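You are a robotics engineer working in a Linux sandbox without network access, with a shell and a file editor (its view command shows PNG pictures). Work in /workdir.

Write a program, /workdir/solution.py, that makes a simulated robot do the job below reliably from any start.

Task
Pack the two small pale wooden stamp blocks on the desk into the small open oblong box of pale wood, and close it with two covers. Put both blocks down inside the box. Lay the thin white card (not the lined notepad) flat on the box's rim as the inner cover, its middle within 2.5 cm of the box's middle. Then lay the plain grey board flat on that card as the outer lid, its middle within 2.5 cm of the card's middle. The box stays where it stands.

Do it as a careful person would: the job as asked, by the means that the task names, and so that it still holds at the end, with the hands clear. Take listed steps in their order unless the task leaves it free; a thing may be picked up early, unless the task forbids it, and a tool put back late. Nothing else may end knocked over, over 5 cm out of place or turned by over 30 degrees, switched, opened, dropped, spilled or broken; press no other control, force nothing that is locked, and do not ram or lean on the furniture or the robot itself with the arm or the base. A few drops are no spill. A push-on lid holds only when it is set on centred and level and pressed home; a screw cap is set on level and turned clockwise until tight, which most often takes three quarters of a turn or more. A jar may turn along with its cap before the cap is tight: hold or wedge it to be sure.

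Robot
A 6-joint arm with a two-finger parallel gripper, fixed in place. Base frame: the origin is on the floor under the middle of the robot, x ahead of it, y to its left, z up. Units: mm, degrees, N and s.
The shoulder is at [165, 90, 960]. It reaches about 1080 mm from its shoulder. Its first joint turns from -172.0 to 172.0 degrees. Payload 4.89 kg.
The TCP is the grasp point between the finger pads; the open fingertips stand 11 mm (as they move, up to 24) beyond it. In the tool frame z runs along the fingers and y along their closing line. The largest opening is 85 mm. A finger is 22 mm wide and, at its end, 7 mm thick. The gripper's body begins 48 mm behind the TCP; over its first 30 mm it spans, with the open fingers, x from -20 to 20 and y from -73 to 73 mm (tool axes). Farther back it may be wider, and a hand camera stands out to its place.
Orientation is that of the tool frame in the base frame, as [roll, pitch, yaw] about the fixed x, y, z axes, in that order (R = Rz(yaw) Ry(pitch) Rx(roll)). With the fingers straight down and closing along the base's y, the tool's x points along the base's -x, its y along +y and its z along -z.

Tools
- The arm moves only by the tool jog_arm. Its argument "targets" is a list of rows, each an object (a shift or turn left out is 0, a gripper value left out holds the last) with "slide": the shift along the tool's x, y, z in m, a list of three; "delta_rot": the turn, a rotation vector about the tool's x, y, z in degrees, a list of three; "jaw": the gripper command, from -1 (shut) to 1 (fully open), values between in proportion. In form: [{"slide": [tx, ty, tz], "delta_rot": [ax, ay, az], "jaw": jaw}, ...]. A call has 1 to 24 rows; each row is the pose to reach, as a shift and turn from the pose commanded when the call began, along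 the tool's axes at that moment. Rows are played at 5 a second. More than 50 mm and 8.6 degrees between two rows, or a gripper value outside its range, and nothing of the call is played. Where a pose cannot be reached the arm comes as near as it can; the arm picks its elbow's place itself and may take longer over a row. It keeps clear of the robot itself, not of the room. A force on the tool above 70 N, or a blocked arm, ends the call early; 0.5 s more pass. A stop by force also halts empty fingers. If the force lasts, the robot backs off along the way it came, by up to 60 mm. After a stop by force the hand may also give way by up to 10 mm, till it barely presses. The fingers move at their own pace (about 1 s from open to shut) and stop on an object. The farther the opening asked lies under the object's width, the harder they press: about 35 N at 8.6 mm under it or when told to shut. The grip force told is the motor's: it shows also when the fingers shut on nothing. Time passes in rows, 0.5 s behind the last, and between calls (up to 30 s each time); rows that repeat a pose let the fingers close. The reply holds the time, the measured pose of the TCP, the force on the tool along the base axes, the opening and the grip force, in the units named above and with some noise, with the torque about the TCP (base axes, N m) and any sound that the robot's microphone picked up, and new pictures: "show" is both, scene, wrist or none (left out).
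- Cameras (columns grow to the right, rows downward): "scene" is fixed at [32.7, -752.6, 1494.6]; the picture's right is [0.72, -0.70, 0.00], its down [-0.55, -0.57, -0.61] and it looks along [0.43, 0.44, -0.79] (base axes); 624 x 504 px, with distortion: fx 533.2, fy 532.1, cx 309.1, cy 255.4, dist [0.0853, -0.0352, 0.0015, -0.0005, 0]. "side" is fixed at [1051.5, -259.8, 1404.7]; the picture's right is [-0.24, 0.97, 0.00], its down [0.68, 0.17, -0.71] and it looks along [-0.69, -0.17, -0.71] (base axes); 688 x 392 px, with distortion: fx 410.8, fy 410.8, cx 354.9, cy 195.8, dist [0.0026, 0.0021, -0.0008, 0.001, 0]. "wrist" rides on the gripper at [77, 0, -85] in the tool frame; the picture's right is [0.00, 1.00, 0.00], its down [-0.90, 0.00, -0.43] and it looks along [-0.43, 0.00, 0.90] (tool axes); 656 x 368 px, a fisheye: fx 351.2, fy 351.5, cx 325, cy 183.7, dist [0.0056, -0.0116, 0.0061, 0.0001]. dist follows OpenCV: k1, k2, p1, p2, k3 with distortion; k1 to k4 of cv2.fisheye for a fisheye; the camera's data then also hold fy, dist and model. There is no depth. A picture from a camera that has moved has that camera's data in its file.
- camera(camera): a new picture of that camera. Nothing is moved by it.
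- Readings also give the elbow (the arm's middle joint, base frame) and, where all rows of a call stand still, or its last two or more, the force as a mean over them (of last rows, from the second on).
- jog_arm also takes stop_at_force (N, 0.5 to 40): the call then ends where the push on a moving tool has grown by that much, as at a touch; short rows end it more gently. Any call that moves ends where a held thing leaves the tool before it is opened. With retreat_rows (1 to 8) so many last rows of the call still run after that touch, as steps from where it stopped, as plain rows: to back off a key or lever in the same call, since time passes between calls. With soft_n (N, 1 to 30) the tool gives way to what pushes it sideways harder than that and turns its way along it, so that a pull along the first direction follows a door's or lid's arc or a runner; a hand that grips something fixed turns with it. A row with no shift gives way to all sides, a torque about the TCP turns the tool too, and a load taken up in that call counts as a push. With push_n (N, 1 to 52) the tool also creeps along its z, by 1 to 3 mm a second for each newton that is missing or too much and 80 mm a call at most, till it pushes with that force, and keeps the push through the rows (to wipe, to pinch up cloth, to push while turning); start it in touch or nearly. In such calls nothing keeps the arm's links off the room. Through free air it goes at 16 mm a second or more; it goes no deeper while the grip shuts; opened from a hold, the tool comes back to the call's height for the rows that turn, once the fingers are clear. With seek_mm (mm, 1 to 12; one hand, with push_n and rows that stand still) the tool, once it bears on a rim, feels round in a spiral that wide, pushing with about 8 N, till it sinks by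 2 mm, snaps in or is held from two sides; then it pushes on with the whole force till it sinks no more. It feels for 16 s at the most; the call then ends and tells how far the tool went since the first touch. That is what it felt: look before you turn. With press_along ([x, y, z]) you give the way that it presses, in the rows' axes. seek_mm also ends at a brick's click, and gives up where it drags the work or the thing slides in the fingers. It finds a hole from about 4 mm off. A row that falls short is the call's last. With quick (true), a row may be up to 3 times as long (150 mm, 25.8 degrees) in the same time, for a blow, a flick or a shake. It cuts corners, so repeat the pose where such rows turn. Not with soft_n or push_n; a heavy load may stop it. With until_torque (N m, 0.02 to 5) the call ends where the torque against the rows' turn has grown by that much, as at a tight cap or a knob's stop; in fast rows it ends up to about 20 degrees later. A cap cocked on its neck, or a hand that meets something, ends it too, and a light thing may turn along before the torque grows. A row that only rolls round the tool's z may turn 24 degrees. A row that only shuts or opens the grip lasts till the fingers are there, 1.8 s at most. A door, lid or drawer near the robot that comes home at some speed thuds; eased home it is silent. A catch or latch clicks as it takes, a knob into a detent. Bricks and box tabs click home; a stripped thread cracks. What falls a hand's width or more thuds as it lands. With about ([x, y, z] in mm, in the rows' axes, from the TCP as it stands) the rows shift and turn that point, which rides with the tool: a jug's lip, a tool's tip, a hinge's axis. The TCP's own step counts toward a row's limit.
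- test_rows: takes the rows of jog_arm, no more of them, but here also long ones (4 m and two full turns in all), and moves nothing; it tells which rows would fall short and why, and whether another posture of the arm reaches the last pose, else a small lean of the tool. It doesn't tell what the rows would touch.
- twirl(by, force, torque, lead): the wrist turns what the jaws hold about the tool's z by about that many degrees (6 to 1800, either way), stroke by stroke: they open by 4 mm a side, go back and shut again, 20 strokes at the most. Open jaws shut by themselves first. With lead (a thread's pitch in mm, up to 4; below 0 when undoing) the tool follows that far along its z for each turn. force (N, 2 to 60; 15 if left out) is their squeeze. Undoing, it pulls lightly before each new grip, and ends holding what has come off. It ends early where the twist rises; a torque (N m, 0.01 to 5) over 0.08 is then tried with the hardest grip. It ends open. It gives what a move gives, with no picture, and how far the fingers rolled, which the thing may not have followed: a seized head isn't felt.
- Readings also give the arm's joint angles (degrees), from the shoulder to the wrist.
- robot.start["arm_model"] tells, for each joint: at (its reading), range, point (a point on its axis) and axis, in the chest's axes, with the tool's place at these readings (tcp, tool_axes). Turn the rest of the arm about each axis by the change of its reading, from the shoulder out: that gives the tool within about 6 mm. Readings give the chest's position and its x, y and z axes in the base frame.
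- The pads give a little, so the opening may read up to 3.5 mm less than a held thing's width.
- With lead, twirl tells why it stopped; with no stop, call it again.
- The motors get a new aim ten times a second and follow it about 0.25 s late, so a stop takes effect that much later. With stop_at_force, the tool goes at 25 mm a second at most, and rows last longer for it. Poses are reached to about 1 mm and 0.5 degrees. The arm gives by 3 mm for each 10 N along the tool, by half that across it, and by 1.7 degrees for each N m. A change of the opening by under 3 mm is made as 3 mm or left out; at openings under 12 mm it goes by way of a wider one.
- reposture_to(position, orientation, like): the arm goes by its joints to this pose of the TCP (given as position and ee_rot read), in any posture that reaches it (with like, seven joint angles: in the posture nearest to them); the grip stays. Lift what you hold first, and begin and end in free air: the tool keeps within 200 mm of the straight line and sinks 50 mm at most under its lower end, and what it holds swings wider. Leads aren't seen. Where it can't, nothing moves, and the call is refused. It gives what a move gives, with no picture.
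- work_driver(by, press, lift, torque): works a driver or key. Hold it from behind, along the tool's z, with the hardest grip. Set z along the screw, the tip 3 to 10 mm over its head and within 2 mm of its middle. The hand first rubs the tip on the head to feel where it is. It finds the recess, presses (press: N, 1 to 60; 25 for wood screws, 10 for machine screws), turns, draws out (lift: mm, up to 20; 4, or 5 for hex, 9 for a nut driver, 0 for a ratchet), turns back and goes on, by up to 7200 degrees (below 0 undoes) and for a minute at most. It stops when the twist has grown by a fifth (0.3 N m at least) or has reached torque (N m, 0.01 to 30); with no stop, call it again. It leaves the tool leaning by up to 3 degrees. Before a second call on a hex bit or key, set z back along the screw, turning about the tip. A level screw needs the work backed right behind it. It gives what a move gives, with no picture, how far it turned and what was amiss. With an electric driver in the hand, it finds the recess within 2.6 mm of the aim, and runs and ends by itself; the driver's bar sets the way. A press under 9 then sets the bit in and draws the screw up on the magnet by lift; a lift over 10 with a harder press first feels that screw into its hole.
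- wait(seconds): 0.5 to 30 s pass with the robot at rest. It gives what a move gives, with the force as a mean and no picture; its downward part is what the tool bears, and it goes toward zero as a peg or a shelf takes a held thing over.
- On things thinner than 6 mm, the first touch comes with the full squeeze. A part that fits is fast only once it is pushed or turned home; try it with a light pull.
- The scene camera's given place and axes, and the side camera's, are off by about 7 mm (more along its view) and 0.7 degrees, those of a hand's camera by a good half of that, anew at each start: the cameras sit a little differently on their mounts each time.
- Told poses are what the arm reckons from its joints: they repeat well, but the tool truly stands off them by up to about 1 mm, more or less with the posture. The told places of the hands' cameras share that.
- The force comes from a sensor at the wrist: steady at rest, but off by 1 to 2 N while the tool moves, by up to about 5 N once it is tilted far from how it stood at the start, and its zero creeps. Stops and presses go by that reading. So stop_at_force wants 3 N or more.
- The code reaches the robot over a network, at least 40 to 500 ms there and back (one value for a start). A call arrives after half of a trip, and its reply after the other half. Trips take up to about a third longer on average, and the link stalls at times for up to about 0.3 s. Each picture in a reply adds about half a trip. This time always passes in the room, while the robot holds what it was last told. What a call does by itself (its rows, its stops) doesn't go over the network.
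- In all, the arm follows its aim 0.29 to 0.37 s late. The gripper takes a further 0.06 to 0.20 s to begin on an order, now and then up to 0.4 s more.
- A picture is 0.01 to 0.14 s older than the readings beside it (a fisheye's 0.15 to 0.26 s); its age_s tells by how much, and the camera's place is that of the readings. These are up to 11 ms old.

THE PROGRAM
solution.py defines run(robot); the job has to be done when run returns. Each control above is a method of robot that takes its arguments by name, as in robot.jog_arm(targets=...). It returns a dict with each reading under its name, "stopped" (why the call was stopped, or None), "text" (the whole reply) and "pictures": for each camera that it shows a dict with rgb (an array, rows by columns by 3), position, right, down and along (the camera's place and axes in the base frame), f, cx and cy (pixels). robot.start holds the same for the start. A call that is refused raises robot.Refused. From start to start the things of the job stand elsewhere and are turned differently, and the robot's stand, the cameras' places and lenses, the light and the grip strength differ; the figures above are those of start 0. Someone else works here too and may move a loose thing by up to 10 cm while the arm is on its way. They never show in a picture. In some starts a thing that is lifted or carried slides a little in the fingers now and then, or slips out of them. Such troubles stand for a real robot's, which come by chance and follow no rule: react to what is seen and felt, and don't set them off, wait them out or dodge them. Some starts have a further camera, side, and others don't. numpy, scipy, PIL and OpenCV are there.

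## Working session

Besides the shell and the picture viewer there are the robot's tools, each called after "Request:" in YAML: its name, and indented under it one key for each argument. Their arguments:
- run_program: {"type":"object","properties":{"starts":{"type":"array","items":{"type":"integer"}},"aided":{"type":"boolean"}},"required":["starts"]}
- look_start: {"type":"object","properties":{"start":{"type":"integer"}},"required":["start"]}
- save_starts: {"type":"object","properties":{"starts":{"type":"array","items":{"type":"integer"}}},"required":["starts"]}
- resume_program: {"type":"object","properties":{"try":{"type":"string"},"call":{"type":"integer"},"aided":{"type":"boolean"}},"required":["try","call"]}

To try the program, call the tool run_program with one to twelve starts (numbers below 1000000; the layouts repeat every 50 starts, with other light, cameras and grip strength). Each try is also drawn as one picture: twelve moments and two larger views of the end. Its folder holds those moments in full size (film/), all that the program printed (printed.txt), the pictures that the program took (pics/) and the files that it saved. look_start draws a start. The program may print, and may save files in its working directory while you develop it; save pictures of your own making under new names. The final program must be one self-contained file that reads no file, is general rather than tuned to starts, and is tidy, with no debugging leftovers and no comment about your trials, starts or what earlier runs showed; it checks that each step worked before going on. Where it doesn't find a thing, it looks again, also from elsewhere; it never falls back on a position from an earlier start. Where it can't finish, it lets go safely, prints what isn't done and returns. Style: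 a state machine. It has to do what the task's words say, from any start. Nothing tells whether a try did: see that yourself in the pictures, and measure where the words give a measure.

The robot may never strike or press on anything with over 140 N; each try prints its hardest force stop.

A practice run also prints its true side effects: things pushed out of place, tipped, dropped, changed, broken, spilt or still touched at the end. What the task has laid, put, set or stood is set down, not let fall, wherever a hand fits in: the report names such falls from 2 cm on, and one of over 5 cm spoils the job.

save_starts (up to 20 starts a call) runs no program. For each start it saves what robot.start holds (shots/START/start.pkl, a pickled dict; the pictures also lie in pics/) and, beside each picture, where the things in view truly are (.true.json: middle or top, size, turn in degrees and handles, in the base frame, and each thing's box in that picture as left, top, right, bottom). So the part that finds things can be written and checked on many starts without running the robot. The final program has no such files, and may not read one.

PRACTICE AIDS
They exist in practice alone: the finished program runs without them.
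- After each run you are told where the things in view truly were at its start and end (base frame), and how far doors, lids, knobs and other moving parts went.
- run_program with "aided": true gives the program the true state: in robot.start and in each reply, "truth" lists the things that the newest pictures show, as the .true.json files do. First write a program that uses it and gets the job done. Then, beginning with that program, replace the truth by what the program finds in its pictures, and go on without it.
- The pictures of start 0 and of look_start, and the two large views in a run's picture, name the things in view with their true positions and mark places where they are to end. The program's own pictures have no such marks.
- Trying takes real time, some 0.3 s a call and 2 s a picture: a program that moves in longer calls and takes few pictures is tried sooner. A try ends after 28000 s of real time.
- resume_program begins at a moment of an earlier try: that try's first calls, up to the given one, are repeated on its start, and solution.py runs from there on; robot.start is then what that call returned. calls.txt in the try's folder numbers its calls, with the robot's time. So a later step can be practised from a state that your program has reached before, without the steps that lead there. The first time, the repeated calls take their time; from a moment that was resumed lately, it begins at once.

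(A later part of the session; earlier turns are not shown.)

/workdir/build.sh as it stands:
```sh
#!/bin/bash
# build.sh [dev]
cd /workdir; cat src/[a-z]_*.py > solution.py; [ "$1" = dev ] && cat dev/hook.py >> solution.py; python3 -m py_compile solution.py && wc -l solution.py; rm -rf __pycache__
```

```bash
cd /workdir && cat src/c_vision.py src/d_scene.py
```

```text
# ---------------------------------------------------------------- seeing

MAP_ORIGIN, MAP_STEP, MAP_SIZE = np.array([-200.0, -1100.0]), 1.25, (1000, 700)
SIDE_NORMALS = np.array([[1.0, 0.0], [0.0, 1.0], [-1.0, 0.0], [0.0, -1.0]])
POOR_MATCH, GOOD_MATCH = 0.5, 0.75


def paleness(rgb):
    """Near 1 for white and grey, near 0.5 for the desk's cane, in any light."""
    return 1 - (rgb[..., 0] - rgb[..., 2]) / (rgb[..., 0] + 10)


def disc(diameter):
    size = int(diameter / MAP_STEP) // 2 * 2 + 1
    return cv2.getStructuringElement(cv2.MORPH_ELLIPSE, (size, size))


class View:
    """A picture of the hand camera, and the same picture laid flat on the desk's plane."""

    def __init__(self, picture, hand_parts):
        self.picture = picture
        self.rgb = np.asarray(picture["rgb"], np.float32)
        self.hand_parts = hand_parts
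        self.focal = np.array([picture["f"], picture.get("fy", picture["f"])])
        self.centre = np.array([picture["cx"], picture["cy"]])
        self.lens = np.asarray(picture.get("dist", np.zeros(5)), float)
        self.fisheye = picture.get("model") == "fisheye"
        self.seat(np.zeros(6))

    def seat(self, mount):
        """Correct the told place of the camera by a shift and a turn in its own axes."""
        told = Rotation.from_matrix([self.picture[axis] for axis in ("right", "down", "along")]).as_matrix()
        self.place = np.asarray(self.picture["position"], float) + mount[:3] @ told
        self.axes = Rotation.from_rotvec(mount[3:], degrees=True).as_matrix() @ told

    def project(self, points):
        local = (points - self.place) @ self.axes.T
        aside = np.hypot(local[..., 0], local[..., 1]) + 1e-9
        angle, k = np.minimum(np.arctan2(aside, local[..., 2]), 1.3), self.lens
        if self.fisheye:
            radius = angle * np.polyval([k[3], k[2], k[1], k[0], 1], angle ** 2)
        else:
            flat = np.tan(np.minimum(angle, 0.95))
            radius = flat * np.polyval([k[4], k[1], k[0], 1], flat ** 2)
        return local[..., :2] * (radius / aside)[..., None] * self.focal + self.centre

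    def sample(self, image, points):
        pixels = self.project(points).astype(np.float32)
        flat = pixels.reshape(-1, pixels.shape[-2], 2)
        values = cv2.remap(image, flat, None, cv2.INTER_LINEAR)
        return values.reshape(points.shape[:-1] + image.shape[2:])

    def lay_flat(self, desk):
        """Make the maps: what is in sight, how pale and how bright it is."""
        self.z = desk.z
        self.sight = np.zeros(self.rgb.shape[:2], np.float32)
        self.sight[3:-3, 3:-3] = 1
        for part in self.hand_parts + ([desk.shade_points()] if desk.shade is not None else []):
            hull = cv2.convexHull(self.project(part).round().astype(np.int32))
            cv2.fillConvexPoly(self.sight, hull, 0)
        self.sight = cv2.erode(self.sight, np.ones((5, 5)))
        columns, rows = np.meshgrid(*(np.arange(count) for count in MAP_SIZE))
        self.cells = np.dstack([np.dstack([columns, rows]) * MAP_STEP + MAP_ORIGIN, np.full(rows.shape, desk.z)])
        self.seen = self.sample(self.sight, self.cells) > 0.99
        colours = cv2.GaussianBlur(self.sample(self.rgb, self.cells), (0, 0), 0.8)
        self.pale = paleness(colours)
        self.plain = cv2.morphologyEx(self.pale, cv2.MORPH_OPEN, disc(7))
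        self.bright = np.log(colours[..., 1] + 10)
        self.blue = cv2.blur(colours[..., 2], (5, 5))
        woven = self.seen & (self.plain < 0.62) & (self.plain > 0.25)
        if woven.sum() < 500:
            raise Trouble("the desk is not in the picture")
        self.cane = float(np.median(self.plain[woven]))
        _, self.cane_green, self.cane_blue = np.median(colours[woven], 0)
        self.not_cane = ramp(self.plain, self.cane + 0.06, self.cane + 0.16)
        self.tint = self.rgb[..., 2] - (self.cane + 0.03) * self.rgb[..., 0]

    def cell(self, points):
        """Flat indices of the map cells in which points show."""
        drop = (self.place[2] - self.z) / np.maximum(self.place[2] - points[..., 2:], 1.0)
        spot = self.place[:2] + (points[..., :2] - self.place[:2]) * drop
        index = np.clip(np.rint((spot - MAP_ORIGIN) / MAP_STEP), 0, np.array(MAP_SIZE) - 1).astype(np.int32)
        return index[..., 1] * MAP_SIZE[0] + index[..., 0]

    def hull(self, points):
        """The map cells that the convex hull of points covers."""
        rows, columns = np.divmod(self.cell(points), MAP_SIZE[0])
        corners = cv2.convexHull(np.stack([columns, rows], 1).astype(np.int32))
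        return cv2.fillConvexPoly(np.zeros(self.seen.shape, np.uint8), corners, 1) > 0

    def free(self, screens):
        """The map cells in sight that no screen hides; of a pit, only the mouth shows."""
        free = self.seen
        for screen in screens:
            free = free & (self.hull(screen.mouth()) if isinstance(screen, Pit) else ~self.hull(screen.lattice(grow=3.0)))
        return free


def outline(shape, poses, foot, eye, count):
    """Points on the four sides of a block's outline as seen from eye, and their outward normals.

    The arrays run over (pose, side, point, xyz).  A side that faces the eye shows its
    lower edge against the ground, any other side its upper edge.
    """
    half = np.array([shape.length, shape.width]) / 2
    along = SIDE_NORMALS[:, ::-1] * (half - min(0.2 * shape.width, 10.0))
    local = (SIDE_NORMALS * half)[:, None] + along[:, None] * np.linspace(-1, 1, count)[:, None]
    cos, sin = np.cos(np.radians(poses[:, 2])), np.sin(np.radians(poses[:, 2]))
    spin = np.stack([np.stack([cos, sin], 1), np.stack([-sin, cos], 1)], 1)
    normals = (SIDE_NORMALS @ spin)[:, :, None]
    points = local[None] @ spin[:, None] + poses[:, None, None, :2]
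    facing = ((eye[:2] - points) * normals).sum(-1, keepdims=True) > 0
    rubber = 2.5 if shape is STAMP else 0.0
    points = np.concatenate([points, np.where(facing, foot + rubber, foot + shape.height)], -1)
    return points, np.concatenate([normals, np.zeros_like(normals[..., :1])], -1)


def under_trim(desk, shape, points):
    """The card is so thin that it cannot be told from the strip along the desk's front."""
    if shape is not CARD:
        return np.zeros(points.shape[:-1], bool)
    return (np.abs(desk.depth(points) - TRIM_WIDTH / 2) < TRIM_WIDTH / 2 + 3) & (points[..., 2] < desk.z + 10)


def rate(views, sights, desk, shape, poses, foot, reach):
    """From 0 to 1, how well the views show a pale block's whole outline, and its face, at each pose."""
    evidence, count, face, face_count = np.zeros((4, len(poses), 4))
    middle = np.column_stack([poses[:, :2], np.full(len(poses), foot + shape.height)])[:, None, None]
    for view, sight in zip(views, sights):
        points, normals = outline(shape, poses, foot, view.place, 7)
        up_the_wall = (middle - points) * 0.3 * UP
        inner, outer = view.cell(points - normals * reach + up_the_wall), view.cell(points + normals * reach)
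        usable = sight.take(inner) & sight.take(outer) & ~under_trim(desk, shape, points)
        inside = view.pale.take(inner)
        on_cane = ramp(inside - view.plain.take(outer), 0.04, 0.16)
        on_pale = ramp(np.hypot(inside - view.pale.take(outer),
                                0.6 * (view.bright.take(inner) - view.bright.take(outer))), 0.025, 0.10)
        ground = view.not_cane.take(outer)
        step = (on_cane * (1 - ground) + 0.8 * on_pale * ground) * ramp(inside - view.cane, 0.05, 0.14)
        evidence += (step * ramp(view.blue.take(inner) / view.cane_blue, 0.6, 0.9) * usable).sum(-1)
        count += usable.sum(-1)
        spots = middle + (points - middle) * [0.7, 0.7, 0.0]
        cells = view.cell(spots)
        usable = sight.take(cells) & ~under_trim(desk, shape, spots)
        if shape is BOX:
            hollow = np.median(view.bright.take(inner), (1, 2)) - view.bright.take(cells).min((1, 2))
            fits = ramp(hollow, 0.0, 0.15)[:, None, None]
        else:
            lit = (0.7, 1.0) if shape is BOARD else (0.9, 1.25)
            fits = view.not_cane.take(cells) * ramp(view.blue.take(cells) / view.cane_blue, *lit)
        face += (fits * usable).sum(-1)
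        face_count += usable.sum(-1)
    shown = count >= 2
    sides = evidence / np.maximum(count, 1)
    mean = (sides * shown).sum(1) / np.maximum(shown.sum(1), 1)
    score = (0.75 * mean + 0.25 * np.where(shown, sides, 1).min(1)) * np.array([0, 0, 0, 0.92, 1])[shown.sum(1)]
    return score * ramp(face.sum(1) / np.maximum(face_count.sum(1), 1), 0.5, 0.9)


def search(views, desk, shape, spots, foot, screens=(), yaw=0.0, twist=90.0):
    """The best match of a shape at the given spots, turned from yaw by twist at most; None if it is poor."""
    sights = [view.free(screens) for view in views]
    tops = np.column_stack([spots, np.full(len(spots), foot + shape.height)])
    filled, count = np.zeros((2, len(spots)))
    size = (int((1.2 if shape is BOX else 0.6) * shape.width / MAP_STEP),) * 2
    for view, sight in zip(views, sights):
        fill = np.maximum(view.not_cane, under_trim(desk, shape, view.cells)) * (view.blue > 0.7 * view.cane_blue)
        cells = view.cell(tops)
        filled += cv2.blur(fill, size).take(cells) * sight.take(cells)
        count += sight.take(cells)
    spots = spots[filled > (0.25 if shape is BOX else 0.7) * np.maximum(count, 1)]
    if not len(spots):
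        return None

    def best(poses, reach, keep):
        scores = np.concatenate([rate(views, sights, desk, shape, part, foot, reach)
                                 for part in np.array_split(poses, len(poses) // 8000 + 1)])
        order = np.argsort(-scores)[:keep]
        return poses[order], scores[order]

    step = np.degrees(2.5 / shape.length)
    yaws = yaw + span(twist, 5 * step)
    rough, _ = best(np.column_stack([np.repeat(spots, len(yaws), 0), np.tile(yaws, len(spots))]), 5.5, 25)
    poses, scores = best((rough[:, None] + grid(span(3, 1.5), span(3, 1.5), step * np.arange(-2, 3))).reshape(-1, 3), 3.0, 1)
    return Thing(shape, *poses[0], foot, float(scores[0])) if scores[0] > POOR_MATCH else None


def search_near(views, desk, thing, reach, screens=(), twist=90.0):
    spots = thing.xy + grid(span(reach, 5.0), span(reach, 5.0))
    return search(views, desk, thing.shape, spots, thing.foot, screens, thing.yaw, twist)


def edge_marks(view, desk, thing, reach, sight):
    """Where the picture shows pieces of a thing's outline: rows of (side, x, y, z, weight)."""
    pieces = 2 if thing.shape.name == "stamp" else 4
    points, normals = outline(thing.shape, np.array([[thing.x, thing.y, thing.yaw]]), thing.foot, view.place, pieces * 12)
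    points, normals = points[0].reshape(4, pieces, 12, 3), normals[0]
    marks = []
    for side, piece in product(range(4), range(pieces)):
        line, normal = points[side, piece], normals[side, 0]
        pixels = view.project(np.array([line[0], line[-1], line[0] + normal]))
        run, off = pixels[1] - pixels[0], pixels[2] - pixels[0]
        pixel = np.linalg.norm(run) / max(abs(run[0] * off[1] - run[1] * off[0]), 1e-6)
        offsets = span(reach + 4 * pixel, pixel / 4)
        band = line + offsets[:, None, None] * normal
        if pixel > 4 or not sight.take(view.cell(band)).all() or under_trim(desk, thing.shape, line).any():
            continue
        profile = view.sample(view.tint, band).mean(1)
        fall = profile[:-10] - profile[10:]
        if view.not_cane.take(view.cell(band[-1])).mean() > 0.5:
            light = view.sample(view.rgb, band).mean((1, 2))
            fall = np.hypot(fall, 0.5 * (light[:-10] - light[10:]))
        offsets = offsets[5:-5]
        peak = int(np.argmax(np.where(np.abs(offsets) <= reach, fall, -np.inf)))
        if fall[peak] < 8 or fall[peak] < fall[peak - 1:peak + 2].max():
            continue
        near = slice(max(peak - 5, 0), peak + 6)
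        weights = np.maximum(fall[near] - 0.6 * fall[peak], 0)
        shift = weights @ offsets[near] / weights.sum()
        marks.append([side, *(line.mean(0) + shift * normal), min(fall[peak] / 25, 1.0) / (0.3 + 0.4 * pixel)])
    return np.array(marks).reshape(-1, 5)


def outline_misses(thing, sides, points):
    """How far points lie outside the named sides of a thing."""
    normals = SIDE_NORMALS[sides.astype(int)]
    half = np.abs(normals) @ [thing.shape.length / 2, thing.shape.width / 2]
    return (thing.local(points)[:, :2] * normals).sum(1) - half


def moved(thing, change):
    return replace(thing, x=thing.x + change[0], y=thing.y + change[1], yaw=thing.yaw + change[2])


def sharpen(views, desk, thing, screens=()):
    """Fit a roughly known thing to the edges in the pictures."""
    sights = [view.free(screens) for view in views]
    for reach in (4.0, 2.5):
        marks = np.vstack([edge_marks(view, desk, thing, reach, sight) for view, sight in zip(views, sights)])
        if len(marks) < 4:
            break

        def misses(change):
            fit = outline_misses(moved(thing, change[:3]), marks[:, 0], marks[:, 1:4]) - change[3]
            return np.concatenate([fit * marks[:, 4], change * [0.2, 0.2, 0.2, 1.5]])

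        thing = moved(thing, least_squares(misses, np.zeros(4), loss="cauchy").x)
    return thing


def calibrate(views, desk, things, mount):
    """Find the camera's true seat: the one with which all views agree on the things' outlines."""
    marks = []
    for view, (index, thing) in product(views, enumerate(things)):
        taller = [other for other in things if other.top > thing.top]
        match = search_near([view], desk, thing, 25.0, taller, twist=6.0)
        if match:
            found = edge_marks(view, desk, sharpen([view], desk, match, taller), 2.5, view.free(taller))
            marks.append((view, index, found, (found[:, 1:4] - view.place) @ view.axes.T))

    def misses(values):
        for view in views:
            view.seat(values[:6])
        changes = values[6:].reshape(-1, 4)
        parts = [values[:6] / [3.0, 3.0, 6.0, 0.4, 0.4, 0.4], (changes * [0.05, 0.05, 0.05, 1.5]).ravel()]
        for view, index, found, rays in marks:
            rays = rays @ view.axes
            points = view.place + rays * ((found[:, 3] - view.place[2]) / rays[:, 2])[:, None]
            fit = outline_misses(moved(things[index], changes[index]), found[:, 0], points) - changes[index, 3]
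            parts.append(fit * found[:, 4])
        return np.concatenate(parts)

    values = least_squares(misses, np.concatenate([mount, np.zeros(4 * len(things))]), loss="soft_l1", f_scale=0.7).x
    return values[:6], [moved(thing, change) for thing, change in zip(things, values[6:].reshape(-1, 4))]


def find_edge(views, z):
    """The desk's front edge as (y at x = 0, heading): cane, then the strip, then the floor."""
    xs, lines = np.arange(100.0, 700.0, 5.0), grid(np.arange(-700.0, -270.0, 3.0), span(10, 0.5))
    for gap in (5.0, 2.5):
        points = np.dstack(np.broadcast_arrays(xs, lines[:, :1] + (xs - 400) * np.tan(np.radians(lines[:, 1:])), z))
        total, count = np.zeros((2, len(lines)))
        for view in views:
            rim = points - UP * TRIM_THICK * (view.place[1] > points[..., 1:2])
            cells = [view.cell(line + [0, shift, 0]) for line, shift in
                     ((points, -TRIM_WIDTH - gap), (points, gap - TRIM_WIDTH), (rim, -gap), (rim, gap))]
            usable = view.seen.take(cells[0]) & view.seen.take(cells[3])
            cane, strip, lip, floor = (view.plain.take(cell) for cell in cells)
            darker = view.bright.take(cells[2]) - view.bright.take(cells[3])
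            steps = 0.3 * ramp(strip - cane, 0.0, 0.15) + 0.7 * ramp(darker, 0.05, 0.6) * ramp(floor - view.cane, 0.1, 0.2)
            weights = usable * (1 - view.not_cane.take(cells[0]))
            total += (steps * weights).sum(1)
            count += weights.sum(1)
        scores = total / (count + 15 * len(views))
        top = np.maximum(scores - 0.9 * scores.max(), 0) + 1e-12
        y, yaw = top @ lines / top.sum()
        lines = [y, yaw] + grid(span(8, 0.5), span(1.5, 0.1))
    return (y - 400 * np.tan(np.radians(yaw)), yaw) if scores.max() > 0.2 else None


def find_lamp_part(views, spots, radius, z):
    """The axis of a round, black part of the lamp whose widest ring lies at height z."""
    ring = np.array([heading(angle) for angle in range(0, 360, 12)])
    blacks = []
    for view in views:
        black = ramp(paleness(view.rgb) - view.cane, 0.15, 0.25) * ramp(-view.rgb[..., 1] / view.cane_green, -1.05, -0.85)
        blacks.append(cv2.GaussianBlur(black.astype(np.float32), (0, 0), 1.0))
    for gap in (9.0, 3.0):
        middles = np.column_stack([spots, np.full(len(spots), z)])[:, None]
        total, count = np.zeros((2, len(spots)))
        for view, black in zip(views, blacks):
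            inner, outer = middles + (radius - gap) * ring, middles + (radius + gap) * ring
            usable = view.sample(view.sight, outer) > 0.99
            inside, outside = view.sample(black, inner), view.sample(black, outer)
            core = view.sample(black, middles + 0.6 * radius * ring)
            total += ((inside * (1 - outside) - (1 - inside) * 0.4 - (1 - core) * 0.2) * usable).sum(1)
            count += usable.sum(1)
        scores = total / np.maximum(count, 15 * len(views))
        axis, score = spots[scores.argmax()], scores.max()
        spots = axis + grid(span(12, 1.5), span(12, 1.5))
    return axis if score > 0.1 else None


def find_sorter(views, desk, covers):
    """The x at which the flat desk ends toward the file sorter."""
    xs = np.arange(-190.0, 400.0, 2.0)
    points = np.array([[desk.point(x, depth) for depth in range(100, 270, 4)] for x in xs])
    flat, count = np.zeros((2, len(xs)))
    for view in views:
        cells = view.cell(points)
        bare = (view.not_cane < 0.5) | ~view.free(covers)
        flat += (bare & view.seen).take(cells).sum(1)
        count += view.seen.take(cells).sum(1)
    votes = np.where(count > 10, flat / np.maximum(count, 1) - 0.5, -0.5)
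    return float(xs[np.argmin(np.cumsum(votes))]) + 6.0




class Scene:
    """What is known of the desk and of the things of the job."""

    def __init__(self):
        self.desk = Desk()
        self.mount = np.zeros(6)    # the hand camera's true seat
        self.box = None
        self.lying, self.laid = {}, {}      # the covers on the desk and on the box, by shape
        self.loose, self.packed = [], []    # the stamps on the desk and in the box

    def things(self, *but):
        known = [self.box, *self.lying.values(), *self.laid.values(), *self.loose, *self.packed]
        return [thing for thing in known if thing is not None and thing not in but]

    def prepare(self, views):
        for view in views:
            view.seat(self.mount)
            view.lay_flat(self.desk)
        return views

    def read_edge(self, views):
        edge = find_edge(views, self.desk.z)
        if edge is None:
            raise Trouble("the desk's front edge is not to be seen")
        self.desk.edge_y, self.desk.yaw = edge

    def read_desk(self, views):
        """Find the camera's seat, the desk's edge and the tall things from the overview."""
        desk = self.desk
        self.read_edge(self.prepare(views)[:2])
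        large = self.pick_out(views[:1], [BOX, CARD, BOARD])
        self.mount, large = calibrate(views, desk, list(large.values()), self.mount)
        self.read_edge(self.prepare(views))
        shade = find_lamp_part(views, desk.area((250, 950), (100, 500), 8), SHADE_RADIUS, desk.z + SHADE_RIM)
        if shade is None:
            raise Trouble("the lamp is not to be seen")
        desk.shade = shade
        around = shade + grid(span(130, 8), span(130, 8))
        foot = find_lamp_part(self.prepare(views), around, FOOT_RADIUS, desk.z + FOOT_HEIGHT / 2)
        desk.foot = shade if foot is None else foot
        desk.sorter_x = find_sorter(views, desk, large)

    def pick_out(self, views, shapes, screens=()):
        """Large things anywhere on the desk, by shape; the best match is taken first."""
        spots, found = self.desk.area((-100, 950), (0, 330), 6), {}
        matches = [search(views, self.desk, shape, spots, self.desk.z, screens) for shape in shapes]
        for match in sorted(filter(None, matches), key=lambda thing: -thing.score):
            if any(match.gap_to(other) < 70 for other in found.values()):
                match = search(views, self.desk, match.shape, spots, self.desk.z, [*screens, *found.values()])
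            if match:
                found[match.shape] = match
        return found

    def read_stamps(self, views, screens):
        """The likeliest places of the stamps that are not in the box yet."""
        spots, found = self.desk.area((self.desk.sorter_x + 15, 950), (0, 520), 5), []
        for _ in range(2 - len(self.packed)):
            found += filter(None, [search(views, self.desk, STAMP, spots, self.desk.z, [*screens, *found])])
        return found

    def read_things(self, views):
        """Find afresh what lies on the desk and on the box."""
        self.laid = self.read_laid(views) if len(self.packed) == 2 else {}
        wanted = [shape for shape in (CARD, BOARD) if shape not in self.laid] + [BOX] * (not self.laid)
        found = self.pick_out(views, wanted, [self.box, *self.laid.values()] if self.laid else [])
        found = {shape: sharpen(views, self.desk, thing) for shape, thing in found.items()}
        if not self.laid:
            if BOX not in found:
                raise Trouble("the box is not to be seen")
            self.box = found.pop(BOX)
        self.lying = found
        self.loose = self.read_stamps(views, [self.box])

    def read_laid(self, views):
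        """The covers that lie on the box; the board hides most of the card."""
        spots = self.box.xy + grid(span(70, 5), span(70, 5))
        board = search(views, self.desk, BOARD, spots, self.box.top + CARD.height)
        if board and board.score > GOOD_MATCH and CARD in self.laid:
            return {CARD: self.laid[CARD], BOARD: board}
        card = search(views, self.desk, CARD, spots, self.box.top)
        return {CARD: card} if card and card.score > GOOD_MATCH else {}

    def read_packed(self, views):
        """The stamps that show in the box."""
        box, found = self.box, []
        spots = np.array([box.point(*spot)[:2] for spot in grid(span(45, 3), span(15, 3))])
        for _ in range(2):
            match = search(views, self.desk, STAMP, spots, box.foot + BOX_FLOOR, [Pit(box), *found])
            if match:
                found.append(match)
        self.packed = found
        return found

    def recognise(self, views, thing):
        """Find a known thing again, near its last place, and note where it is now."""
        screens = [other for other in self.things(thing, *self.packed) if other.top > thing.top - 1]
        match = search_near(views, self.desk, thing, 110.0, screens)
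        if not match or match.score < 0.62:
            return None
        match = sharpen(views, self.desk, match, screens)
        self.update(thing, match)
        return match

    def update(self, old, new):
        if self.box is old:
            self.box = new
        self.loose = [new if stamp is old else stamp for stamp in self.loose]
        for covers in (self.lying, self.laid):
            if covers.get(old.shape) is old:
                covers[old.shape] = new

    def set_height(self, z):
        for thing in self.things():
            self.update(thing, replace(thing, foot=thing.foot + z - self.desk.z))
        self.desk.z = z

    def recalibrate(self, views):
        things = self.things()
        self.mount, fitted = calibrate(self.prepare(views), self.desk, things, self.mount)
        for old, new in zip(things, fitted):
            self.update(old, new)
```

```bash
cd /workdir && cat src/e_plan.py src/f_arm.py
```

```text
# ---------------------------------------------------------------- planning

MARGIN = 3.0            # the least gap that a plan may leave to anything
LEANS = (0, 8, -8, 14, -14, 20, -20, 25, -25, 30, -30, 35, 39, 43, 46)
APPROACH = 65.0         # how far before its work the hand lines up
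RELEASE = 5.0           # by how much the jaws open to let a stamp go
SLOT = STAMP.width + RELEASE + 2 * FINGER_THICK + 8.0    # the length of box needed to set a stamp down
SLIDE_OPENING, TAKE_OPENING = 60.0, 30.0
OVERHANG, BITE = 26.0, 15.0     # how far a cover is slid over the edge, and how much of it is gripped
LAY_SHORT = 5.0         # a cover is laid that much toward the hand, to leave the lower finger room


@dataclass(frozen=True)
class Hold:
    """A thing as it lay when the hand took it, the hand's pose then, and the width between the pads."""
    thing: Thing
    pose: Pose
    width: float

    def load(self):
        return self.pose.local(self.thing.lattice(5))

    def pose_for(self, goal):
        """The hand's pose that puts the thing in the place of goal."""
        middle = self.thing.point()
        return self.pose.turned(middle, UP, goal.yaw - self.thing.yaw).shifted(goal.point() - middle)


def fingertips_at(point, axes, opening):
    """The pose that brings the fingertips' lowest edge to a point."""
    return Pose(point - axes @ [-FINGER_HALF * np.sign(round(axes[2, 0], 3)), 0, fingertip(opening)], axes)


@dataclass(frozen=True)
class Pinch:
    """A way to take a stamp from above."""
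    quarter: int        # over which of its four sides the camera stands
    skew: float         # by how much the closing jaws turn the stamp
    lean: float
    shift: float        # of the fingers from its middle toward the camera
    play: float         # by how much the jaws stand wider than the stamp

    def hold(self, stamp):
        stamp = replace(stamp, yaw=stamp.yaw + self.skew)
        aim, width = stamp.yaw + 90 * self.quarter, stamp.shape.length if self.quarter % 2 else stamp.shape.width
        axes = hand_down(aim, self.lean)
        tips = 8.0 + FINGER_HALF * abs(axes[2, 0])
        top = stamp.point(height=stamp.shape.height) + self.shift * heading(aim)
        beyond = (stamp.shape.height - tips) / -axes[2, 2]
        return Hold(stamp, Pose(top + (beyond - fingertip(width)) * axes[:, 2], axes), width)


def roll_cost(pose):
    """Small for poses in which the wrist is not turned far."""
    found = posture(pose, False)
    return abs(found[0][5]) / 20 if found else np.inf


def viewpoints(scene, thing, distance, flipped):
    """Poses from which the hand camera has a thing in sight, the best first."""
    room, target = Room([scene.desk], JAW_OPEN, flipped=flipped), thing.point(height=thing.shape.height)
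    if flipped:
        hands = [hand_level(scene.desk.yaw + aim, pitch) for aim, pitch in product((-90, -70, -50), (35, 50, 65, 80))]
    else:
        hands = [hand_down(scene.desk.yaw + aim, lean) for aim, lean in product(range(0, 360, 45), (0, 12, 24, 36))]
    ranked = []
    for axes, angle, farther in product(hands, (13.0, 24.0), (0.0, 70.0)):
        sight = axes @ turn([0, -1, 0], angle) @ UP
        pose = Pose(target - (distance + farther) * sight - axes @ CAMERA, axes)
        if room.clearance(pose) > 15:
            corners = thing.lattice(3, grow=10.0) + 5 * UP
            rays = corners + np.linspace(0.1, 1, 12)[:, None, None] * (pose.world(CAMERA) - corners)
            hidden = (scene.desk.distance(rays).min(0) < 0).mean()
            slant = np.degrees(np.arccos(-sight[2]))
            ranked.append((slant + 150 * hidden + farther / 3 + (0 if flipped else roll_cost(pose)), pose))
    return [pose for _, pose in sorted(ranked, key=lambda entry: entry[0])]


def free_spots(scene, near, but=()):
    """Places on the open desk, well away from everything, the nearest first."""
    desk = scene.desk
    spots = np.array([desk.point(x, depth) for x, depth in grid(np.arange(280, 620, 20), np.arange(70, 230, 20))])
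    room = np.min([thing.distance(spots) for thing in scene.things(*but)] + [desk.distance(spots + 150 * UP) - 40], 0)
    cost = np.linalg.norm(spots[:, :2] - near, axis=1) + 10 * np.maximum(75 - room, 0)
    return spots[np.argsort(cost)[:12]]


def free_stretch(box, stamp):
    """The longer of the two stretches that a stamp leaves free along the box: (stamp's end, wall's end)."""
    along = box.local(stamp.point())[0]
    side = 1.0 if along > 0 else -1.0
    return along - side * stamp.reach(heading(box.yaw)), -side * (BOX.length / 2 - BOX_WALL)


def slots(scene):
    """Where a stamp may stand in the box, and where the hand goes in and out for it.

    The first stamp goes toward the lamp, which leaves the hand the freer end.
    """
    box = scene.box
    if scene.packed:
        alongs = [(np.mean(free_stretch(box, scene.packed[0])),) * 2]
    else:
        side = np.copysign(1.0, (scene.desk.shade - box.xy) @ heading(box.yaw)[:2])
        alongs = [(6 * side, 6 * side), (6 * side, -20 * side)]
    return [[box.point(along, 0, BOX_FLOOR) for along in pair] for pair in alongs]


def can_set_down(scene, hold, goal, entry):
    inside = goal.foot > scene.desk.z + 1
    others = [Pit(scene.box), *scene.packed] if inside else [
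        other for other in scene.things() if other.gap_to(hold.thing) > 0]
    pose = hold.pose_for(goal)
    low = pose.shifted(entry - goal.point())
    way = [pose, pose.shifted(20 * UP), low, *low.line_to(low.shifted(APPROACH * UP), 15)]
    return Room([scene.desk, *others], hold.width + RELEASE).clearance(*way) > MARGIN


def plan_stamp(scene, stamp):
    """(pinch, goal, entry) for a stamp: into the box if one pinch serves at both ends, else to a free spot."""
    pinches = []
    for quarter, (skew, play), lean, shift in product(range(4), ((0, 16), (0, 10), (16, 17), (-16, 17)), LEANS, (0, 14)):
        pinch = Pinch(quarter, skew, lean, shift, play)
        hold = pinch.hold(stamp)
        way = [hold.pose, *hold.pose.line_to(hold.pose.back(APPROACH), 15)]
        if Room([scene.desk, *scene.things(stamp)], hold.width + play).clearance(*way) > MARGIN:
            pinches.append((abs(lean) + roll_cost(hold.pose) + 2 * shift + 3 * abs(skew) - play, pinch))
    pinches = [pinch for _, pinch in sorted(pinches, key=lambda entry: entry[0])]
    inside = product([pinch for pinch in pinches if pinch.quarter % 2 == 0 and not pinch.skew], slots(scene))
    aside = product(pinches, [(spot, spot) for spot in free_spots(scene, stamp.xy, [stamp])])
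    for pinch, (spot, entry) in chain(inside, aside):
        hold = pinch.hold(stamp)
        across = [stamp.at(spot, scene.box.yaw + side) for side in (90, -90)]
        for goal in sorted(across, key=lambda place: roll_cost(hold.pose_for(place))):
            if can_set_down(scene, hold, goal, entry):
                return pinch, goal, entry
    raise Trouble("the hand cannot get at a stamp")


def plan_shove(scene):
    """The poses between which the shut fingers push the packed stamp to the box's end."""
    box, stamp = scene.box, scene.packed[0]
    face, wall = free_stretch(box, stamp)
    side = -np.sign(wall)
    last = BOX.length / 2 - BOX_WALL - 3.5 - 2 * stamp.reach(heading(box.yaw)) - FINGER_THICK
    ends = face - side * (FINGER_THICK + 7.0), side * last
    for lean, aim in product(LEANS, (90, -90)):
        axes = hand_down(box.yaw + aim, lean)
        centred = -22 * np.tan(np.radians(lean)) * heading(box.yaw + aim) + FINGER_HALF * np.sign(lean) * axes[:, 0] * [1, 1, 0]
        start, end = (fingertips_at(box.point(along, 0, BOX_FLOOR + 5.0) + centred, axes, 0.0) for along in ends)
        way = [end, start, *start.line_to(start.shifted(APPROACH * UP), 15)]
        if Room([scene.desk, Pit(box)], 0.0).clearance(*way) > MARGIN:
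            return start, end
    raise Trouble("the fingers cannot get into the box")


def edge_hold(desk, cover):
    """A level hold on the side of a cover that looks at the robot: the card's long one, the board's short one."""
    aim = cover.yaw + (90 if cover.shape is CARD else 0)
    aim = desk.yaw - 90 + wrap(aim - desk.yaw + 90, 180)
    way, thickness = heading(aim), cover.shape.height
    place = cover.point(height=thickness / 2) - (cover.reach(way) - BITE + fingertip(thickness)) * way
    return Hold(cover, Pose(place, hand_level(aim)), thickness)


def can_take(scene, cover, others):
    """Whether a level hand gets round the cover's overhang and can lift it."""
    hold = edge_hold(scene.desk, cover)
    pose, lifted = hold.pose, hold.pose.shifted(90 * UP)
    above = np.vstack([cover.lattice(9) + height * UP for height in (0, 25, 50)])
    return (Room([scene.desk, *others], TAKE_OPENING, flipped=True).clearance(pose, pose.back(BITE + 20), lifted) > 6.0
            and all(other.distance(above).min() > 4.0 for other in others if other.top > cover.top + 5))


def plan_slide(scene, cover):
    """The hand's poses, corner by corner, that slide a cover to a place where it can be taken."""
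    desk, others = scene.desk, scene.things(cover)
    squared = cover.yaw + wrap(desk.yaw + (0 if cover.shape is CARD else 90) - cover.yaw, 180)
    depths = np.arange(replace(cover, yaw=squared).reach(desk.inward) - OVERHANG, 24.0, -13.0)

    def gap(place):
        rim = place.lattice(9)
        return min(desk.distance(rim + 30 * UP).min() - 10, *(other.distance(rim).min() for other in others))

    def between(one, two):
        count = int(one.gap_to(two) / 12 + abs(two.yaw - one.yaw) / 8) + 2
        return [one.at(one.point() + (two.point() - one.point()) * t, one.yaw + (two.yaw - one.yaw) * t)
                for t in np.linspace(0, 1, count)]

    def serves(place):
        return gap(place) > 12 and all(can_take(scene, moved(place, [error, -2, 0]), others) for error in (-12, 12))

    stations = [cover.at(desk.point(x, depth), squared) for x, depth in product((cover.x, *range(360, 800, 15)), depths)]
    stations = list(filter(serves, stations))
    corners = [cover.at(spot, cover.yaw) for spot in
               (desk.point(x, deep) for x, deep in grid(np.arange(200, 700, 40), np.arange(90, 230, 30)))]
    ways = [[cover, *corner, station] for station in stations for corner in [[]] + [[place] for place in corners]]
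    ways.sort(key=lambda way: sum(one.gap_to(two) for one, two in zip(way, way[1:]))
              + 30 * len(way) - 3 * desk.depth(way[-1].xy))
    least = min(gap(cover) - 1.5, 8.0)
    room = Room([desk, *others], SLIDE_OPENING)
    for way in ways[:400]:
        places = [place for one, two in zip(way, way[1:]) for place in between(one, two)]
        if all(gap(place) > least for place in places):
            for lean, aim, aside in product(LEANS, (90, 0, 180, 270), (0.0, 25.0)):
                press = cover.point(height=cover.shape.height) + aside * heading(desk.yaw)
                hold = Hold(cover, fingertips_at(press, hand_down(desk.yaw + aim, lean), SLIDE_OPENING), SLIDE_OPENING)
                if room.clearance(*(hold.pose_for(place).shifted(height * UP)
                                    for height in (10, APPROACH) for place in places[::2] + places[-1:])) > 8.0:
                    return [hold.pose_for(place) for place in way]
    raise Trouble(f"there is no way to slide the {cover.shape.name} to the edge")


def plan_lay(scene, hold):
    """(pose, opening, goal) to lay the held cover; the hand points down a little if the desk is in its way."""
    cover, aim = hold.thing, bearing(hold.pose.axes[:, 2])
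    support = scene.laid.get(CARD, scene.box)
    square = aim + wrap(support.yaw - 90 - aim, 180)
    obstacles = [scene.desk, *scene.things(cover)]
    for askew, pitch in sorted(product(span(88, 4), range(0, 28, 3)), key=lambda pair: abs(pair[0]) + pair[1]):
        way = heading(square + askew)
        middle = support.point(height=support.shape.height + 1.5)
        goal = cover.at(middle - LAY_SHORT * way, cover.yaw + square + askew - aim)
        pose = hold.pose_for(goal).turned(middle + support.reach(way) * way, np.cross(UP, way), pitch)
        raised = (support.reach(way) + LAY_SHORT + goal.reach(way)) * np.sin(np.radians(pitch))
        opening = min(hold.width + 14 + 2 * raised, JAW_OPEN)
        if (Room(obstacles, hold.width, flipped=True).clearance(pose, pose.shifted(30 * UP)) > MARGIN
                and Room([scene.desk], hold.width, hold.load(), True).clearance(pose) > MARGIN
                and Room(obstacles, opening, flipped=True).clearance(pose, pose.shifted(-40 * way)) > MARGIN):
            return pose, opening, replace(goal, foot=support.top)
    raise Trouble(f"the hand cannot bring the {cover.shape.name} over the box")


# ---------------------------------------------------------------- moving

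class Arm:
    """Moves the TCP through poses that are given in the base frame."""

    def __init__(self, robot):
        self.robot = robot
        self.read(robot.start)

    def read(self, reply):
        self.pose = Pose(np.array(reply["position"], float),
                         Rotation.from_euler("xyz", reply["ee_rot"], degrees=True).as_matrix())
        self.opening = float(np.clip(reply["grip_width"], 0.0, JAW_OPEN))
        self.flipped = reply["joint angles"][5] < 0
        return reply["stopped"]

    def play(self, poses, opening=None, **options):
        """Go through the poses and tell why the arm stopped early, if it did."""
        jaw = {} if opening is None else {"jaw": float(2 * opening / JAW_OPEN - 1)}
        for first in range(0, len(poses), 23):
            part = poses[first:first + 23]
            ways = [self.pose.way_to(pose) for pose in part + part[-1:]]
            rows = [{"slide": (shift / 1000).tolist(), "delta_rot": spin.tolist(), **jaw} for shift, spin in ways]
            stopped = self.read(self.robot.jog_arm(targets=rows, **options))
            if stopped:
                return stopped
            shift, spin = self.pose.way_to(part[-1])
            if np.linalg.norm(shift) > 10 or np.linalg.norm(spin) > 4:
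                raise Trouble("the arm fell short of a pose")
        return None

    def follow(self, poses, opening=None, **options):
        stopped = self.play(poses, opening, **options)
        if stopped:
            raise Trouble(f"the arm was stopped: {stopped}")

    def move(self, goal, step=20.0, opening=None):
        self.follow(self.pose.line_to(goal, step), opening)

    def feel(self, goal, step, force=4.0):
        """Go straight on until the hand touches something; tell how far short of the goal it is."""
        self.play(self.pose.line_to(goal, step), stop_at_force=force)
        return float(np.linalg.norm(goal.place - self.pose.place))

    def grip(self, opening):
        self.play([self.pose], opening)

    def reposture(self, goal, flipped):
        joints = np.insert(posture(goal, flipped)[0], 2, 0.0)
        self.read(self.robot.reposture_to(position=goal.place.tolist(), like=joints.tolist(),
                                          orientation=Rotation.from_matrix(goal.axes).as_euler("xyz", degrees=True).tolist()))
        if self.flipped != flipped:
            raise Trouble("the wrist did not turn over")

    def view(self, load=None):
        picture = self.robot.camera(camera="wrist")["pictures"]["wrist"]
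        return View(picture, hand_outlines(self.pose, self.opening) + ([] if load is None else [self.pose.world(load)]))
```

```bash
cd /workdir && cat src/g_job.py dev/hook.py
```

```text
# ---------------------------------------------------------------- the job

# High above everything on the desk: (x, y, z, heading of the camera, lean).
OVERVIEW = ((380, -550, 1130, 90, -8), (300, -400, 1165, 90, 0), (560, -440, 1110, 40, -10), (480, -630, 1120, 180, 0))
LOOK_DISTANCE = {"stamp": 200.0, "box": 240.0, "card": 290.0, "board": 310.0}
WELL_CENTRED = 17.0
MOST_VISITS = 12


class State(Enum):
    MAP_DESK = auto()
    SURVEY = auto()
    CHECK_BOX = auto()
    MAKE_ROOM = auto()
    TAKE_STAMP = auto()
    PUT_STAMP = auto()
    SLIDE_COVER = auto()
    TAKE_COVER = auto()
    LAY_COVER = auto()
    CHECK_COVER = auto()
    RECOVER = auto()
    DONE = auto()


class Job:
    """The state machine: each state is the method of its name and returns the next state."""

    def __init__(self, robot):
        self.arm, self.scene = Arm(robot), Scene()
        self.setbacks = (Trouble, robot.Refused)
        self.visits = Counter()
        self.mapped = False
        self.hold = self.goal = self.entry = None

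    def run(self):
        state = State.MAP_DESK
        while state is not State.DONE and self.visits[state] < MOST_VISITS:
            self.visits[state] += 1
            try:
                state = getattr(self, state.name.lower())()
            except self.setbacks as setback:
                print(f"{state.name}: {setback}")
                state = State.RECOVER
        try:
            self.let_go()
            self.park()
        except self.setbacks as setback:
            print(f"could not park: {setback}")
        print("done" if state is State.DONE else "not done")

    # -- getting about and looking

    def travel(self, goal, opening=None):
        arm, scene, hold = self.arm, self.scene, self.hold
        obstacles = [scene.desk, *scene.things()]
        room = Room(obstacles, max(arm.opening, opening or 0.0), hold and hold.load(), arm.flipped)
        way = room.route(arm.pose, goal, -scene.desk.inward, 25.0 if hold else 42.0)
        if way is None:
            raise Trouble("there is no free way for the arm")
        arm.follow(way, opening)

    def turn_wrist(self, flipped):
        """Change between the posture that points down and the one that holds things level."""
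        if self.arm.flipped != flipped:
            hub = self.scene.desk.point(520, -130, 265)
            poses = {False: Pose(hub, hand_down(90)), True: Pose(hub, hand_level(-65))}
            self.travel(poses[not flipped])
            self.arm.reposture(poses[flipped], flipped)

    def park(self):
        if self.mapped:
            self.turn_wrist(False)
            self.travel(Pose(self.scene.desk.point(450, -100, 280), hand_down(90)), JAW_OPEN)

    def overview(self):
        arm, views = self.arm, {}
        poses = [Pose(np.array(stop[:3], float), hand_down(*stop[3:])) for stop in OVERVIEW]
        if self.mapped:
            self.turn_wrist(False)
            self.travel(poses[1], JAW_OPEN)
        else:
            arm.move(arm.pose.shifted(max(poses[1].place[2] - arm.pose.place[2], 0) * UP), 40.0, JAW_OPEN)
            arm.move(Pose(poses[1].place, arm.pose.axes), 42.0)
        for index in (1, 2, 0, 3):
            arm.follow(Room([], JAW_OPEN).swing(arm.pose, poses[index], 42.0))
            views[index] = arm.view()
        return [views[index] for index in sorted(views)]

    def look_at(self, thing, attempt=0):
        poses = viewpoints(self.scene, thing, LOOK_DISTANCE[thing.shape.name], self.arm.flipped)
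        if not poses:
            raise Trouble(f"there is no place from which to see the {thing.shape.name}")
        self.travel(poses[3 * attempt % len(poses)], JAW_OPEN)
        return self.scene.prepare([self.arm.view()])

    def locate(self, thing):
        """Where a thing is now; if one look does not show it, others from elsewhere follow."""
        for attempt in range(3):
            found = self.scene.recognise(self.look_at(thing, attempt), thing)
            if found:
                return found
        raise Trouble(f"the {thing.shape.name} is not where it was")

    def let_go(self):
        """Put back what the hand still holds, and get clear."""
        arm, hold = self.arm, self.hold
        if hold and arm.opening > max(hold.width - 4.0, 0.5):
            arm.feel(arm.pose.shifted(15 * UP), 5.0, 15.0)
            self.travel(hold.pose.shifted(APPROACH * UP))
            arm.feel(hold.pose, 4.0)
            arm.grip(hold.width + 12.0)
        self.hold = None
        if arm.flipped:
            arm.feel(arm.pose.shifted(-45 * self.scene.desk.inward), 5.0, 15.0)
        elif arm.pose.place[2] < self.scene.desk.z + 100:
            arm.feel(arm.pose.shifted(50 * UP), 5.0, 15.0)

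    # -- the states

    def map_desk(self):
        """Learn the desk, feel its height, and calibrate the camera from near by."""
        arm, scene = self.arm, self.scene
        views = self.overview()
        scene.read_desk(views)
        scene.read_things(views)
        self.mapped = True
        spot = free_spots(scene, np.array([450.0, scene.desk.edge_y]))[0]
        touch = fingertips_at(spot, hand_down(90), 0.0)
        self.travel(touch.shifted(APPROACH * UP), 0.0)
        arm.feel(touch.shifted(10 * UP), 5.0)
        if arm.feel(touch.shifted(-25 * UP), 1.5) < 1.5:
            raise Trouble("the fingers found no desk")
        scene.set_height(arm.pose.place[2] - fingertip(0.0))
        arm.move(arm.pose.shifted(APPROACH * UP))
        for thing in (scene.box, *scene.loose):
            views += self.look_at(thing)
        scene.recalibrate(views)
        return State.CHECK_BOX

    def survey(self):
        self.scene.read_things(self.scene.prepare(self.overview()))
        return State.CHECK_COVER if self.scene.laid else State.CHECK_BOX

    def check_box(self):
        scene = self.scene
        expected = len(scene.packed)
        for attempt in range(3):
            views = self.look_at(scene.box, attempt)
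            if scene.recognise(views, scene.box) and len(scene.read_packed(views)) >= expected:
                break
        else:
            raise Trouble("the box does not hold what it should")
        if len(scene.packed) == 2:
            return State.SLIDE_COVER
        if scene.packed and abs(np.subtract(*free_stretch(scene.box, scene.packed[0]))) < SLOT:
            return State.MAKE_ROOM
        return State.TAKE_STAMP

    def make_room(self):
        arm = self.arm
        start, end = plan_shove(self.scene)
        self.travel(start.shifted(APPROACH * UP), 0.0)
        if arm.feel(start, 4.0) > 3.0:
            raise Trouble("the fingers met something on their way into the box")
        arm.feel(end, 2.5)
        arm.move(start, 10.0)
        arm.move(start.shifted(APPROACH * UP))
        return State.CHECK_BOX

    def take_stamp(self):
        arm, scene = self.arm, self.scene
        if not scene.loose:
            raise Trouble("a stamp is missing")
        stamp = self.locate(scene.loose[0])
        pinch, self.goal, self.entry = plan_stamp(scene, stamp)
        opening = pinch.hold(stamp).width + pinch.play
        self.travel(pinch.hold(stamp).pose.back(APPROACH), opening)
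        now = scene.recognise(scene.prepare([arm.view()]), stamp)
        if not now or now.gap_to(stamp) > 6 or abs(now.yaw - stamp.yaw) > 8:
            return State.TAKE_STAMP
        hold = pinch.hold(now)
        arm.move(hold.pose.back(APPROACH - 15))
        if arm.feel(hold.pose, 4.0) > 3.0:
            raise Trouble("the fingers met something beside the stamp")
        arm.grip(0.0)
        if abs(arm.opening + 1.0 - hold.width) > 3.5:
            arm.grip(opening)
            raise Trouble("the fingers did not close on the stamp")
        self.hold = hold
        scene.loose.remove(now)
        arm.move(hold.pose.back(APPROACH), 10.0)
        return State.PUT_STAMP

    def put_stamp(self):
        arm, scene, hold, goal = self.arm, self.scene, self.hold, self.goal
        pose = hold.pose_for(goal)
        low = pose.shifted(self.entry - goal.point())
        self.travel(low.shifted(APPROACH * UP))
        arm.view(hold.load())
        arm.move(low.shifted(50 * UP))
        if arm.feel(low.shifted(6 * UP), 3.0) > 3.0 or arm.feel(pose.shifted(6 * UP), 3.0) > 3.0:
            raise Trouble("the stamp met something on its way down")
        arm.feel(pose.shifted(-2 * UP), 1.2, 3.0)
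        arm.grip(hold.width + RELEASE)
        self.hold = None
        (scene.packed if goal.foot > scene.desk.z + 1 else scene.loose).insert(0, goal)
        arm.follow(arm.pose.through([pose.shifted(20 * UP), low.shifted(20 * UP), low.shifted(APPROACH * UP)], 7.0))
        return State.CHECK_BOX if goal in scene.packed else State.TAKE_STAMP

    def next_cover(self):
        shape = BOARD if CARD in self.scene.laid else CARD
        if shape not in self.scene.lying:
            raise Trouble(f"the {shape.name} is missing")
        return self.scene.lying[shape]

    def slide_cover(self):
        """Slide the next cover under two fingertips until it overhangs the desk's edge."""
        arm, scene = self.arm, self.scene
        cover = self.locate(self.next_cover())
        if can_take(scene, cover, scene.things(cover)):
            return State.TAKE_COVER
        corners = plan_slide(scene, cover)
        self.travel(corners[0].shifted(APPROACH * UP), SLIDE_OPENING)
        arm.move(corners[0].shifted(12 * UP))
        if not 2.0 < arm.feel(corners[0].shifted(-6 * UP), 1.5) < 10.0:
            raise Trouble(f"the fingertips did not come down on the {cover.shape.name}")
        way = [corners[0]] * 3 + corners[0].through(corners[1:], 6.0, 3.0)
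        for first in range(0, len(way), 23):
            level = [pose.shifted((arm.pose.place[2] - pose.place[2]) * UP) for pose in way[first:first + 23]]
            arm.follow(level, push_n=6.0, press_along=(-UP @ arm.pose.axes).tolist())
        arm.move(arm.pose.shifted(APPROACH * UP))
        middle, spin = cover.point(), bearing(corners[-1].axes[:, 1]) - bearing(corners[0].axes[:, 1])
        scene.lying[cover.shape] = cover.at(corners[-1].world(corners[0].local(middle)), cover.yaw + spin)
        return State.SLIDE_COVER

    def take_cover(self):
        arm, scene = self.arm, self.scene
        self.turn_wrist(True)
        cover = self.locate(self.next_cover())
        if not can_take(scene, cover, scene.things(cover)):
            raise Trouble(f"the {cover.shape.name} does not overhang the edge any more")
        hold = edge_hold(scene.desk, cover)
        pose = hold.pose.shifted(0.8 * UP)
        self.travel(pose.back(BITE + 20), TAKE_OPENING)
        if arm.feel(pose, 4.0, 5.0) > 3.0:
            raise Trouble(f"the fingers met something at the {cover.shape.name}")
        arm.grip(0.0)
        if abs(arm.opening - hold.width) > max(0.55, hold.width / 2):
            arm.grip(TAKE_OPENING)
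            raise Trouble(f"the fingers did not close on the {cover.shape.name}")
        self.hold = hold
        del scene.lying[cover.shape]
        arm.move(pose.shifted(85 * UP), 10.0)
        return State.LAY_COVER

    def lay_cover(self):
        arm, scene = self.arm, self.scene
        pose, opening, goal = plan_lay(scene, self.hold)
        self.travel(pose.shifted(30 * UP))
        if arm.feel(pose, 2.5, 5.0) > 4.0:
            raise Trouble(f"the {goal.shape.name} met something on its way down")
        arm.grip(opening)
        self.hold, scene.laid[goal.shape] = None, goal
        arm.move(arm.pose.shifted(-40 * heading(bearing(pose.axes[:, 2]))), 5.0)
        return State.CHECK_COVER

    def check_cover(self):
        scene = self.scene
        self.turn_wrist(False)
        shape = BOARD if BOARD in scene.laid else CARD
        cover = self.locate(scene.laid[shape])
        support = scene.laid[CARD] if shape is BOARD else scene.box
        if cover.gap_to(support) > WELL_CENTRED:
            raise Trouble(f"the {shape.name} lies off the middle")
        return State.DONE if shape is BOARD else State.SLIDE_COVER

    def recover(self):
        self.let_go()
        return State.SURVEY if self.mapped else State.MAP_DESK


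def run(robot):
    Job(robot).run()


# ======== dev hook ========
import pickle as _pk, time as _tm, traceback as _tb
_N={'card':'insert card','board':'cover board','box':'wooden box','stamp':'wooden stamp'}
_LOG=open('log.txt','w'); _T={}; _VIEWS=[]; _CALLS=[0]; _NOW=[0.0]
def _log(*a):
    print(*a,file=_LOG,flush=True)
def _err(t):
    if t is None: return 'None'
    s='%s@(%.0f,%.0f,%.0f,y%.0f) s%.2f'%(t.shape.name,t.x,t.y,t.foot,t.yaw,t.score)
    c=_T.get(_N[t.shape.name])
    if not c: return s
    c=min(c,key=lambda u:np.hypot(u['centre'][0]-t.x,u['centre'][1]-t.y))
    return s+' e(%.1f %.1f %.1f)'%(t.x-c['centre'][0],t.y-c['centre'][1],wrap(t.yaw-c['yaw']-(90 if t.shape is BOARD else 0),180))
class _Spy:
    def __init__(s,r): s._r=r; s.start=r.start; s.Refused=r.Refused; s._note(r.start)
    def _note(s,d):
        new={}
        for t in d.get('truth') or []:
            if t['name'] in _N.values(): new.setdefault(t['name'],[]).append(t)
        for k,v in new.items():
            f=lambda L:[(u['centre'],u['yaw'],u['tilt']) for u in L]
            if not all(x in f(_T.get(k,[])) for x in f(v)): _log('      truth',k,f(v))
        _T.update(new)
    def __getattr__(s,name):
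        fn=getattr(s._r,name)
        def call(**kw):
            _CALLS[0]+=1
            d=fn(**kw); _NOW[0]=d.get('t',_NOW[0])
            if 'position' in d:
                _log('   #%d %s n%d %s t%.0f p%s F%s w%.1f q%s %s'%(_CALLS[0],name[:3],len(kw.get('targets',[])),{k:v for k,v in kw.items() if k in('stop_at_force','push_n')} or '',d['t'],d['position'],d['ft_force'],d['grip_width'],[int(x) for x in np.delete(d['joint angles'],2)],d['stopped'] or ''))
                for line in d['text'].split('\n'):
                    if line.split(':')[0] not in ('t','position','ee_rot','ft_force','ft_torque','grip_width','gripper_force','joint angles','elbow','chest position','chest axes','stopped','truth'): _log('      |',line[:200])
            else: _log('   #%d %s'%(_CALLS[0],name))
            s._note(d)
            return d
        return call
def _wrap(cls,name,after):
    old=getattr(cls,name)
    def new(self,*a,**k):
        r=old(self,*a,**k); after(self,r,*a); return r
    setattr(cls,name,new)
_wrap(Scene,'recognise',lambda s,r,v,t:_log('  recognise',t.shape.name,_err(r)))
_wrap(Scene,'read_packed',lambda s,r,v:_log('  packed',*[_err(t) for t in r]))
_wrap(Scene,'read_things',lambda s,r,v:_log('  things',*[_err(t) for t in s.things()]))
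_wrap(Scene,'recalibrate',lambda s,r,v:_log('  recal',np.round(s.mount,1),'z',s.desk.z,*[_err(t) for t in s.things()]))
_wrap(Scene,'read_desk',lambda s,r,v:_log('  desk',s.desk,np.round(s.mount,1)))
def _saveview(arm,view,*a):
    import copy
    _VIEWS.append(dict(call=_CALLS[0],state=_STATE[0],place=arm.pose.place,axes=arm.pose.axes,opening=arm.opening,picture=view.picture,parts=view.hand_parts,truth=copy.deepcopy(_T),
        desk=dict(vars(_JOB[0].scene.desk)),mount=_JOB[0].scene.mount,things=[(t.shape.name,t.x,t.y,t.yaw,t.foot) for t in _JOB[0].scene.things()]))
_wrap(Arm,'view',_saveview)
_STATE=['']; _JOB=[None]; _SEQ=[]
def _state(name):
    old=getattr(Job,name)
    def new(self):
        _STATE[0]=name; _SEQ.append(''.join(w[0] for w in name.split('_')).upper() if name!='check_cover' else 'CC'); _log('==',name,'call',_CALLS[0],'t',_NOW[0])
        try: return old(self)
        except self.setbacks as e: _log('!!',repr(e)); raise
    setattr(Job,name,new)
for _s in State:
    if hasattr(Job,_s.name.lower()): _state(_s.name.lower())
def _spyfn(name,show):
    old=globals()[name]
    def new(*a,**k):
        r=old(*a,**k); _log('  ',name,show(r)); return r
    globals()[name]=new
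_spyfn('plan_stamp',lambda r:(r[0],_err(r[1])))
_spyfn('plan_slide',lambda r:([p.place.round().tolist() for p in r],r[0].axes[:,2].round(2),round(bearing(r[0].axes[:,0]))))
_spyfn('plan_lay',lambda r:(r[0].place.round(1),r[0].axes[:,2].round(2),r[1]))
def run(robot):
    t0=_tm.time(); job=_JOB[0]=Job(_Spy(robot))
    try: job.run()
    except Exception: _log(_tb.format_exc()); print(_tb.format_exc()[-600:])
    print(' '.join(_SEQ),'| t %.0f calls %d pics %d real %.0f'%(_NOW[0],_CALLS[0],len(_VIEWS),_tm.time()-t0))
    _pk.dump(_VIEWS,open('views.pkl','wb'))
```

```bash
cd /workdir && ./build.sh dev && ls runs | tail -5
```

```text
1483 solution.py
006_start3
006_start39
006_start4
006_start5
006_start8
```

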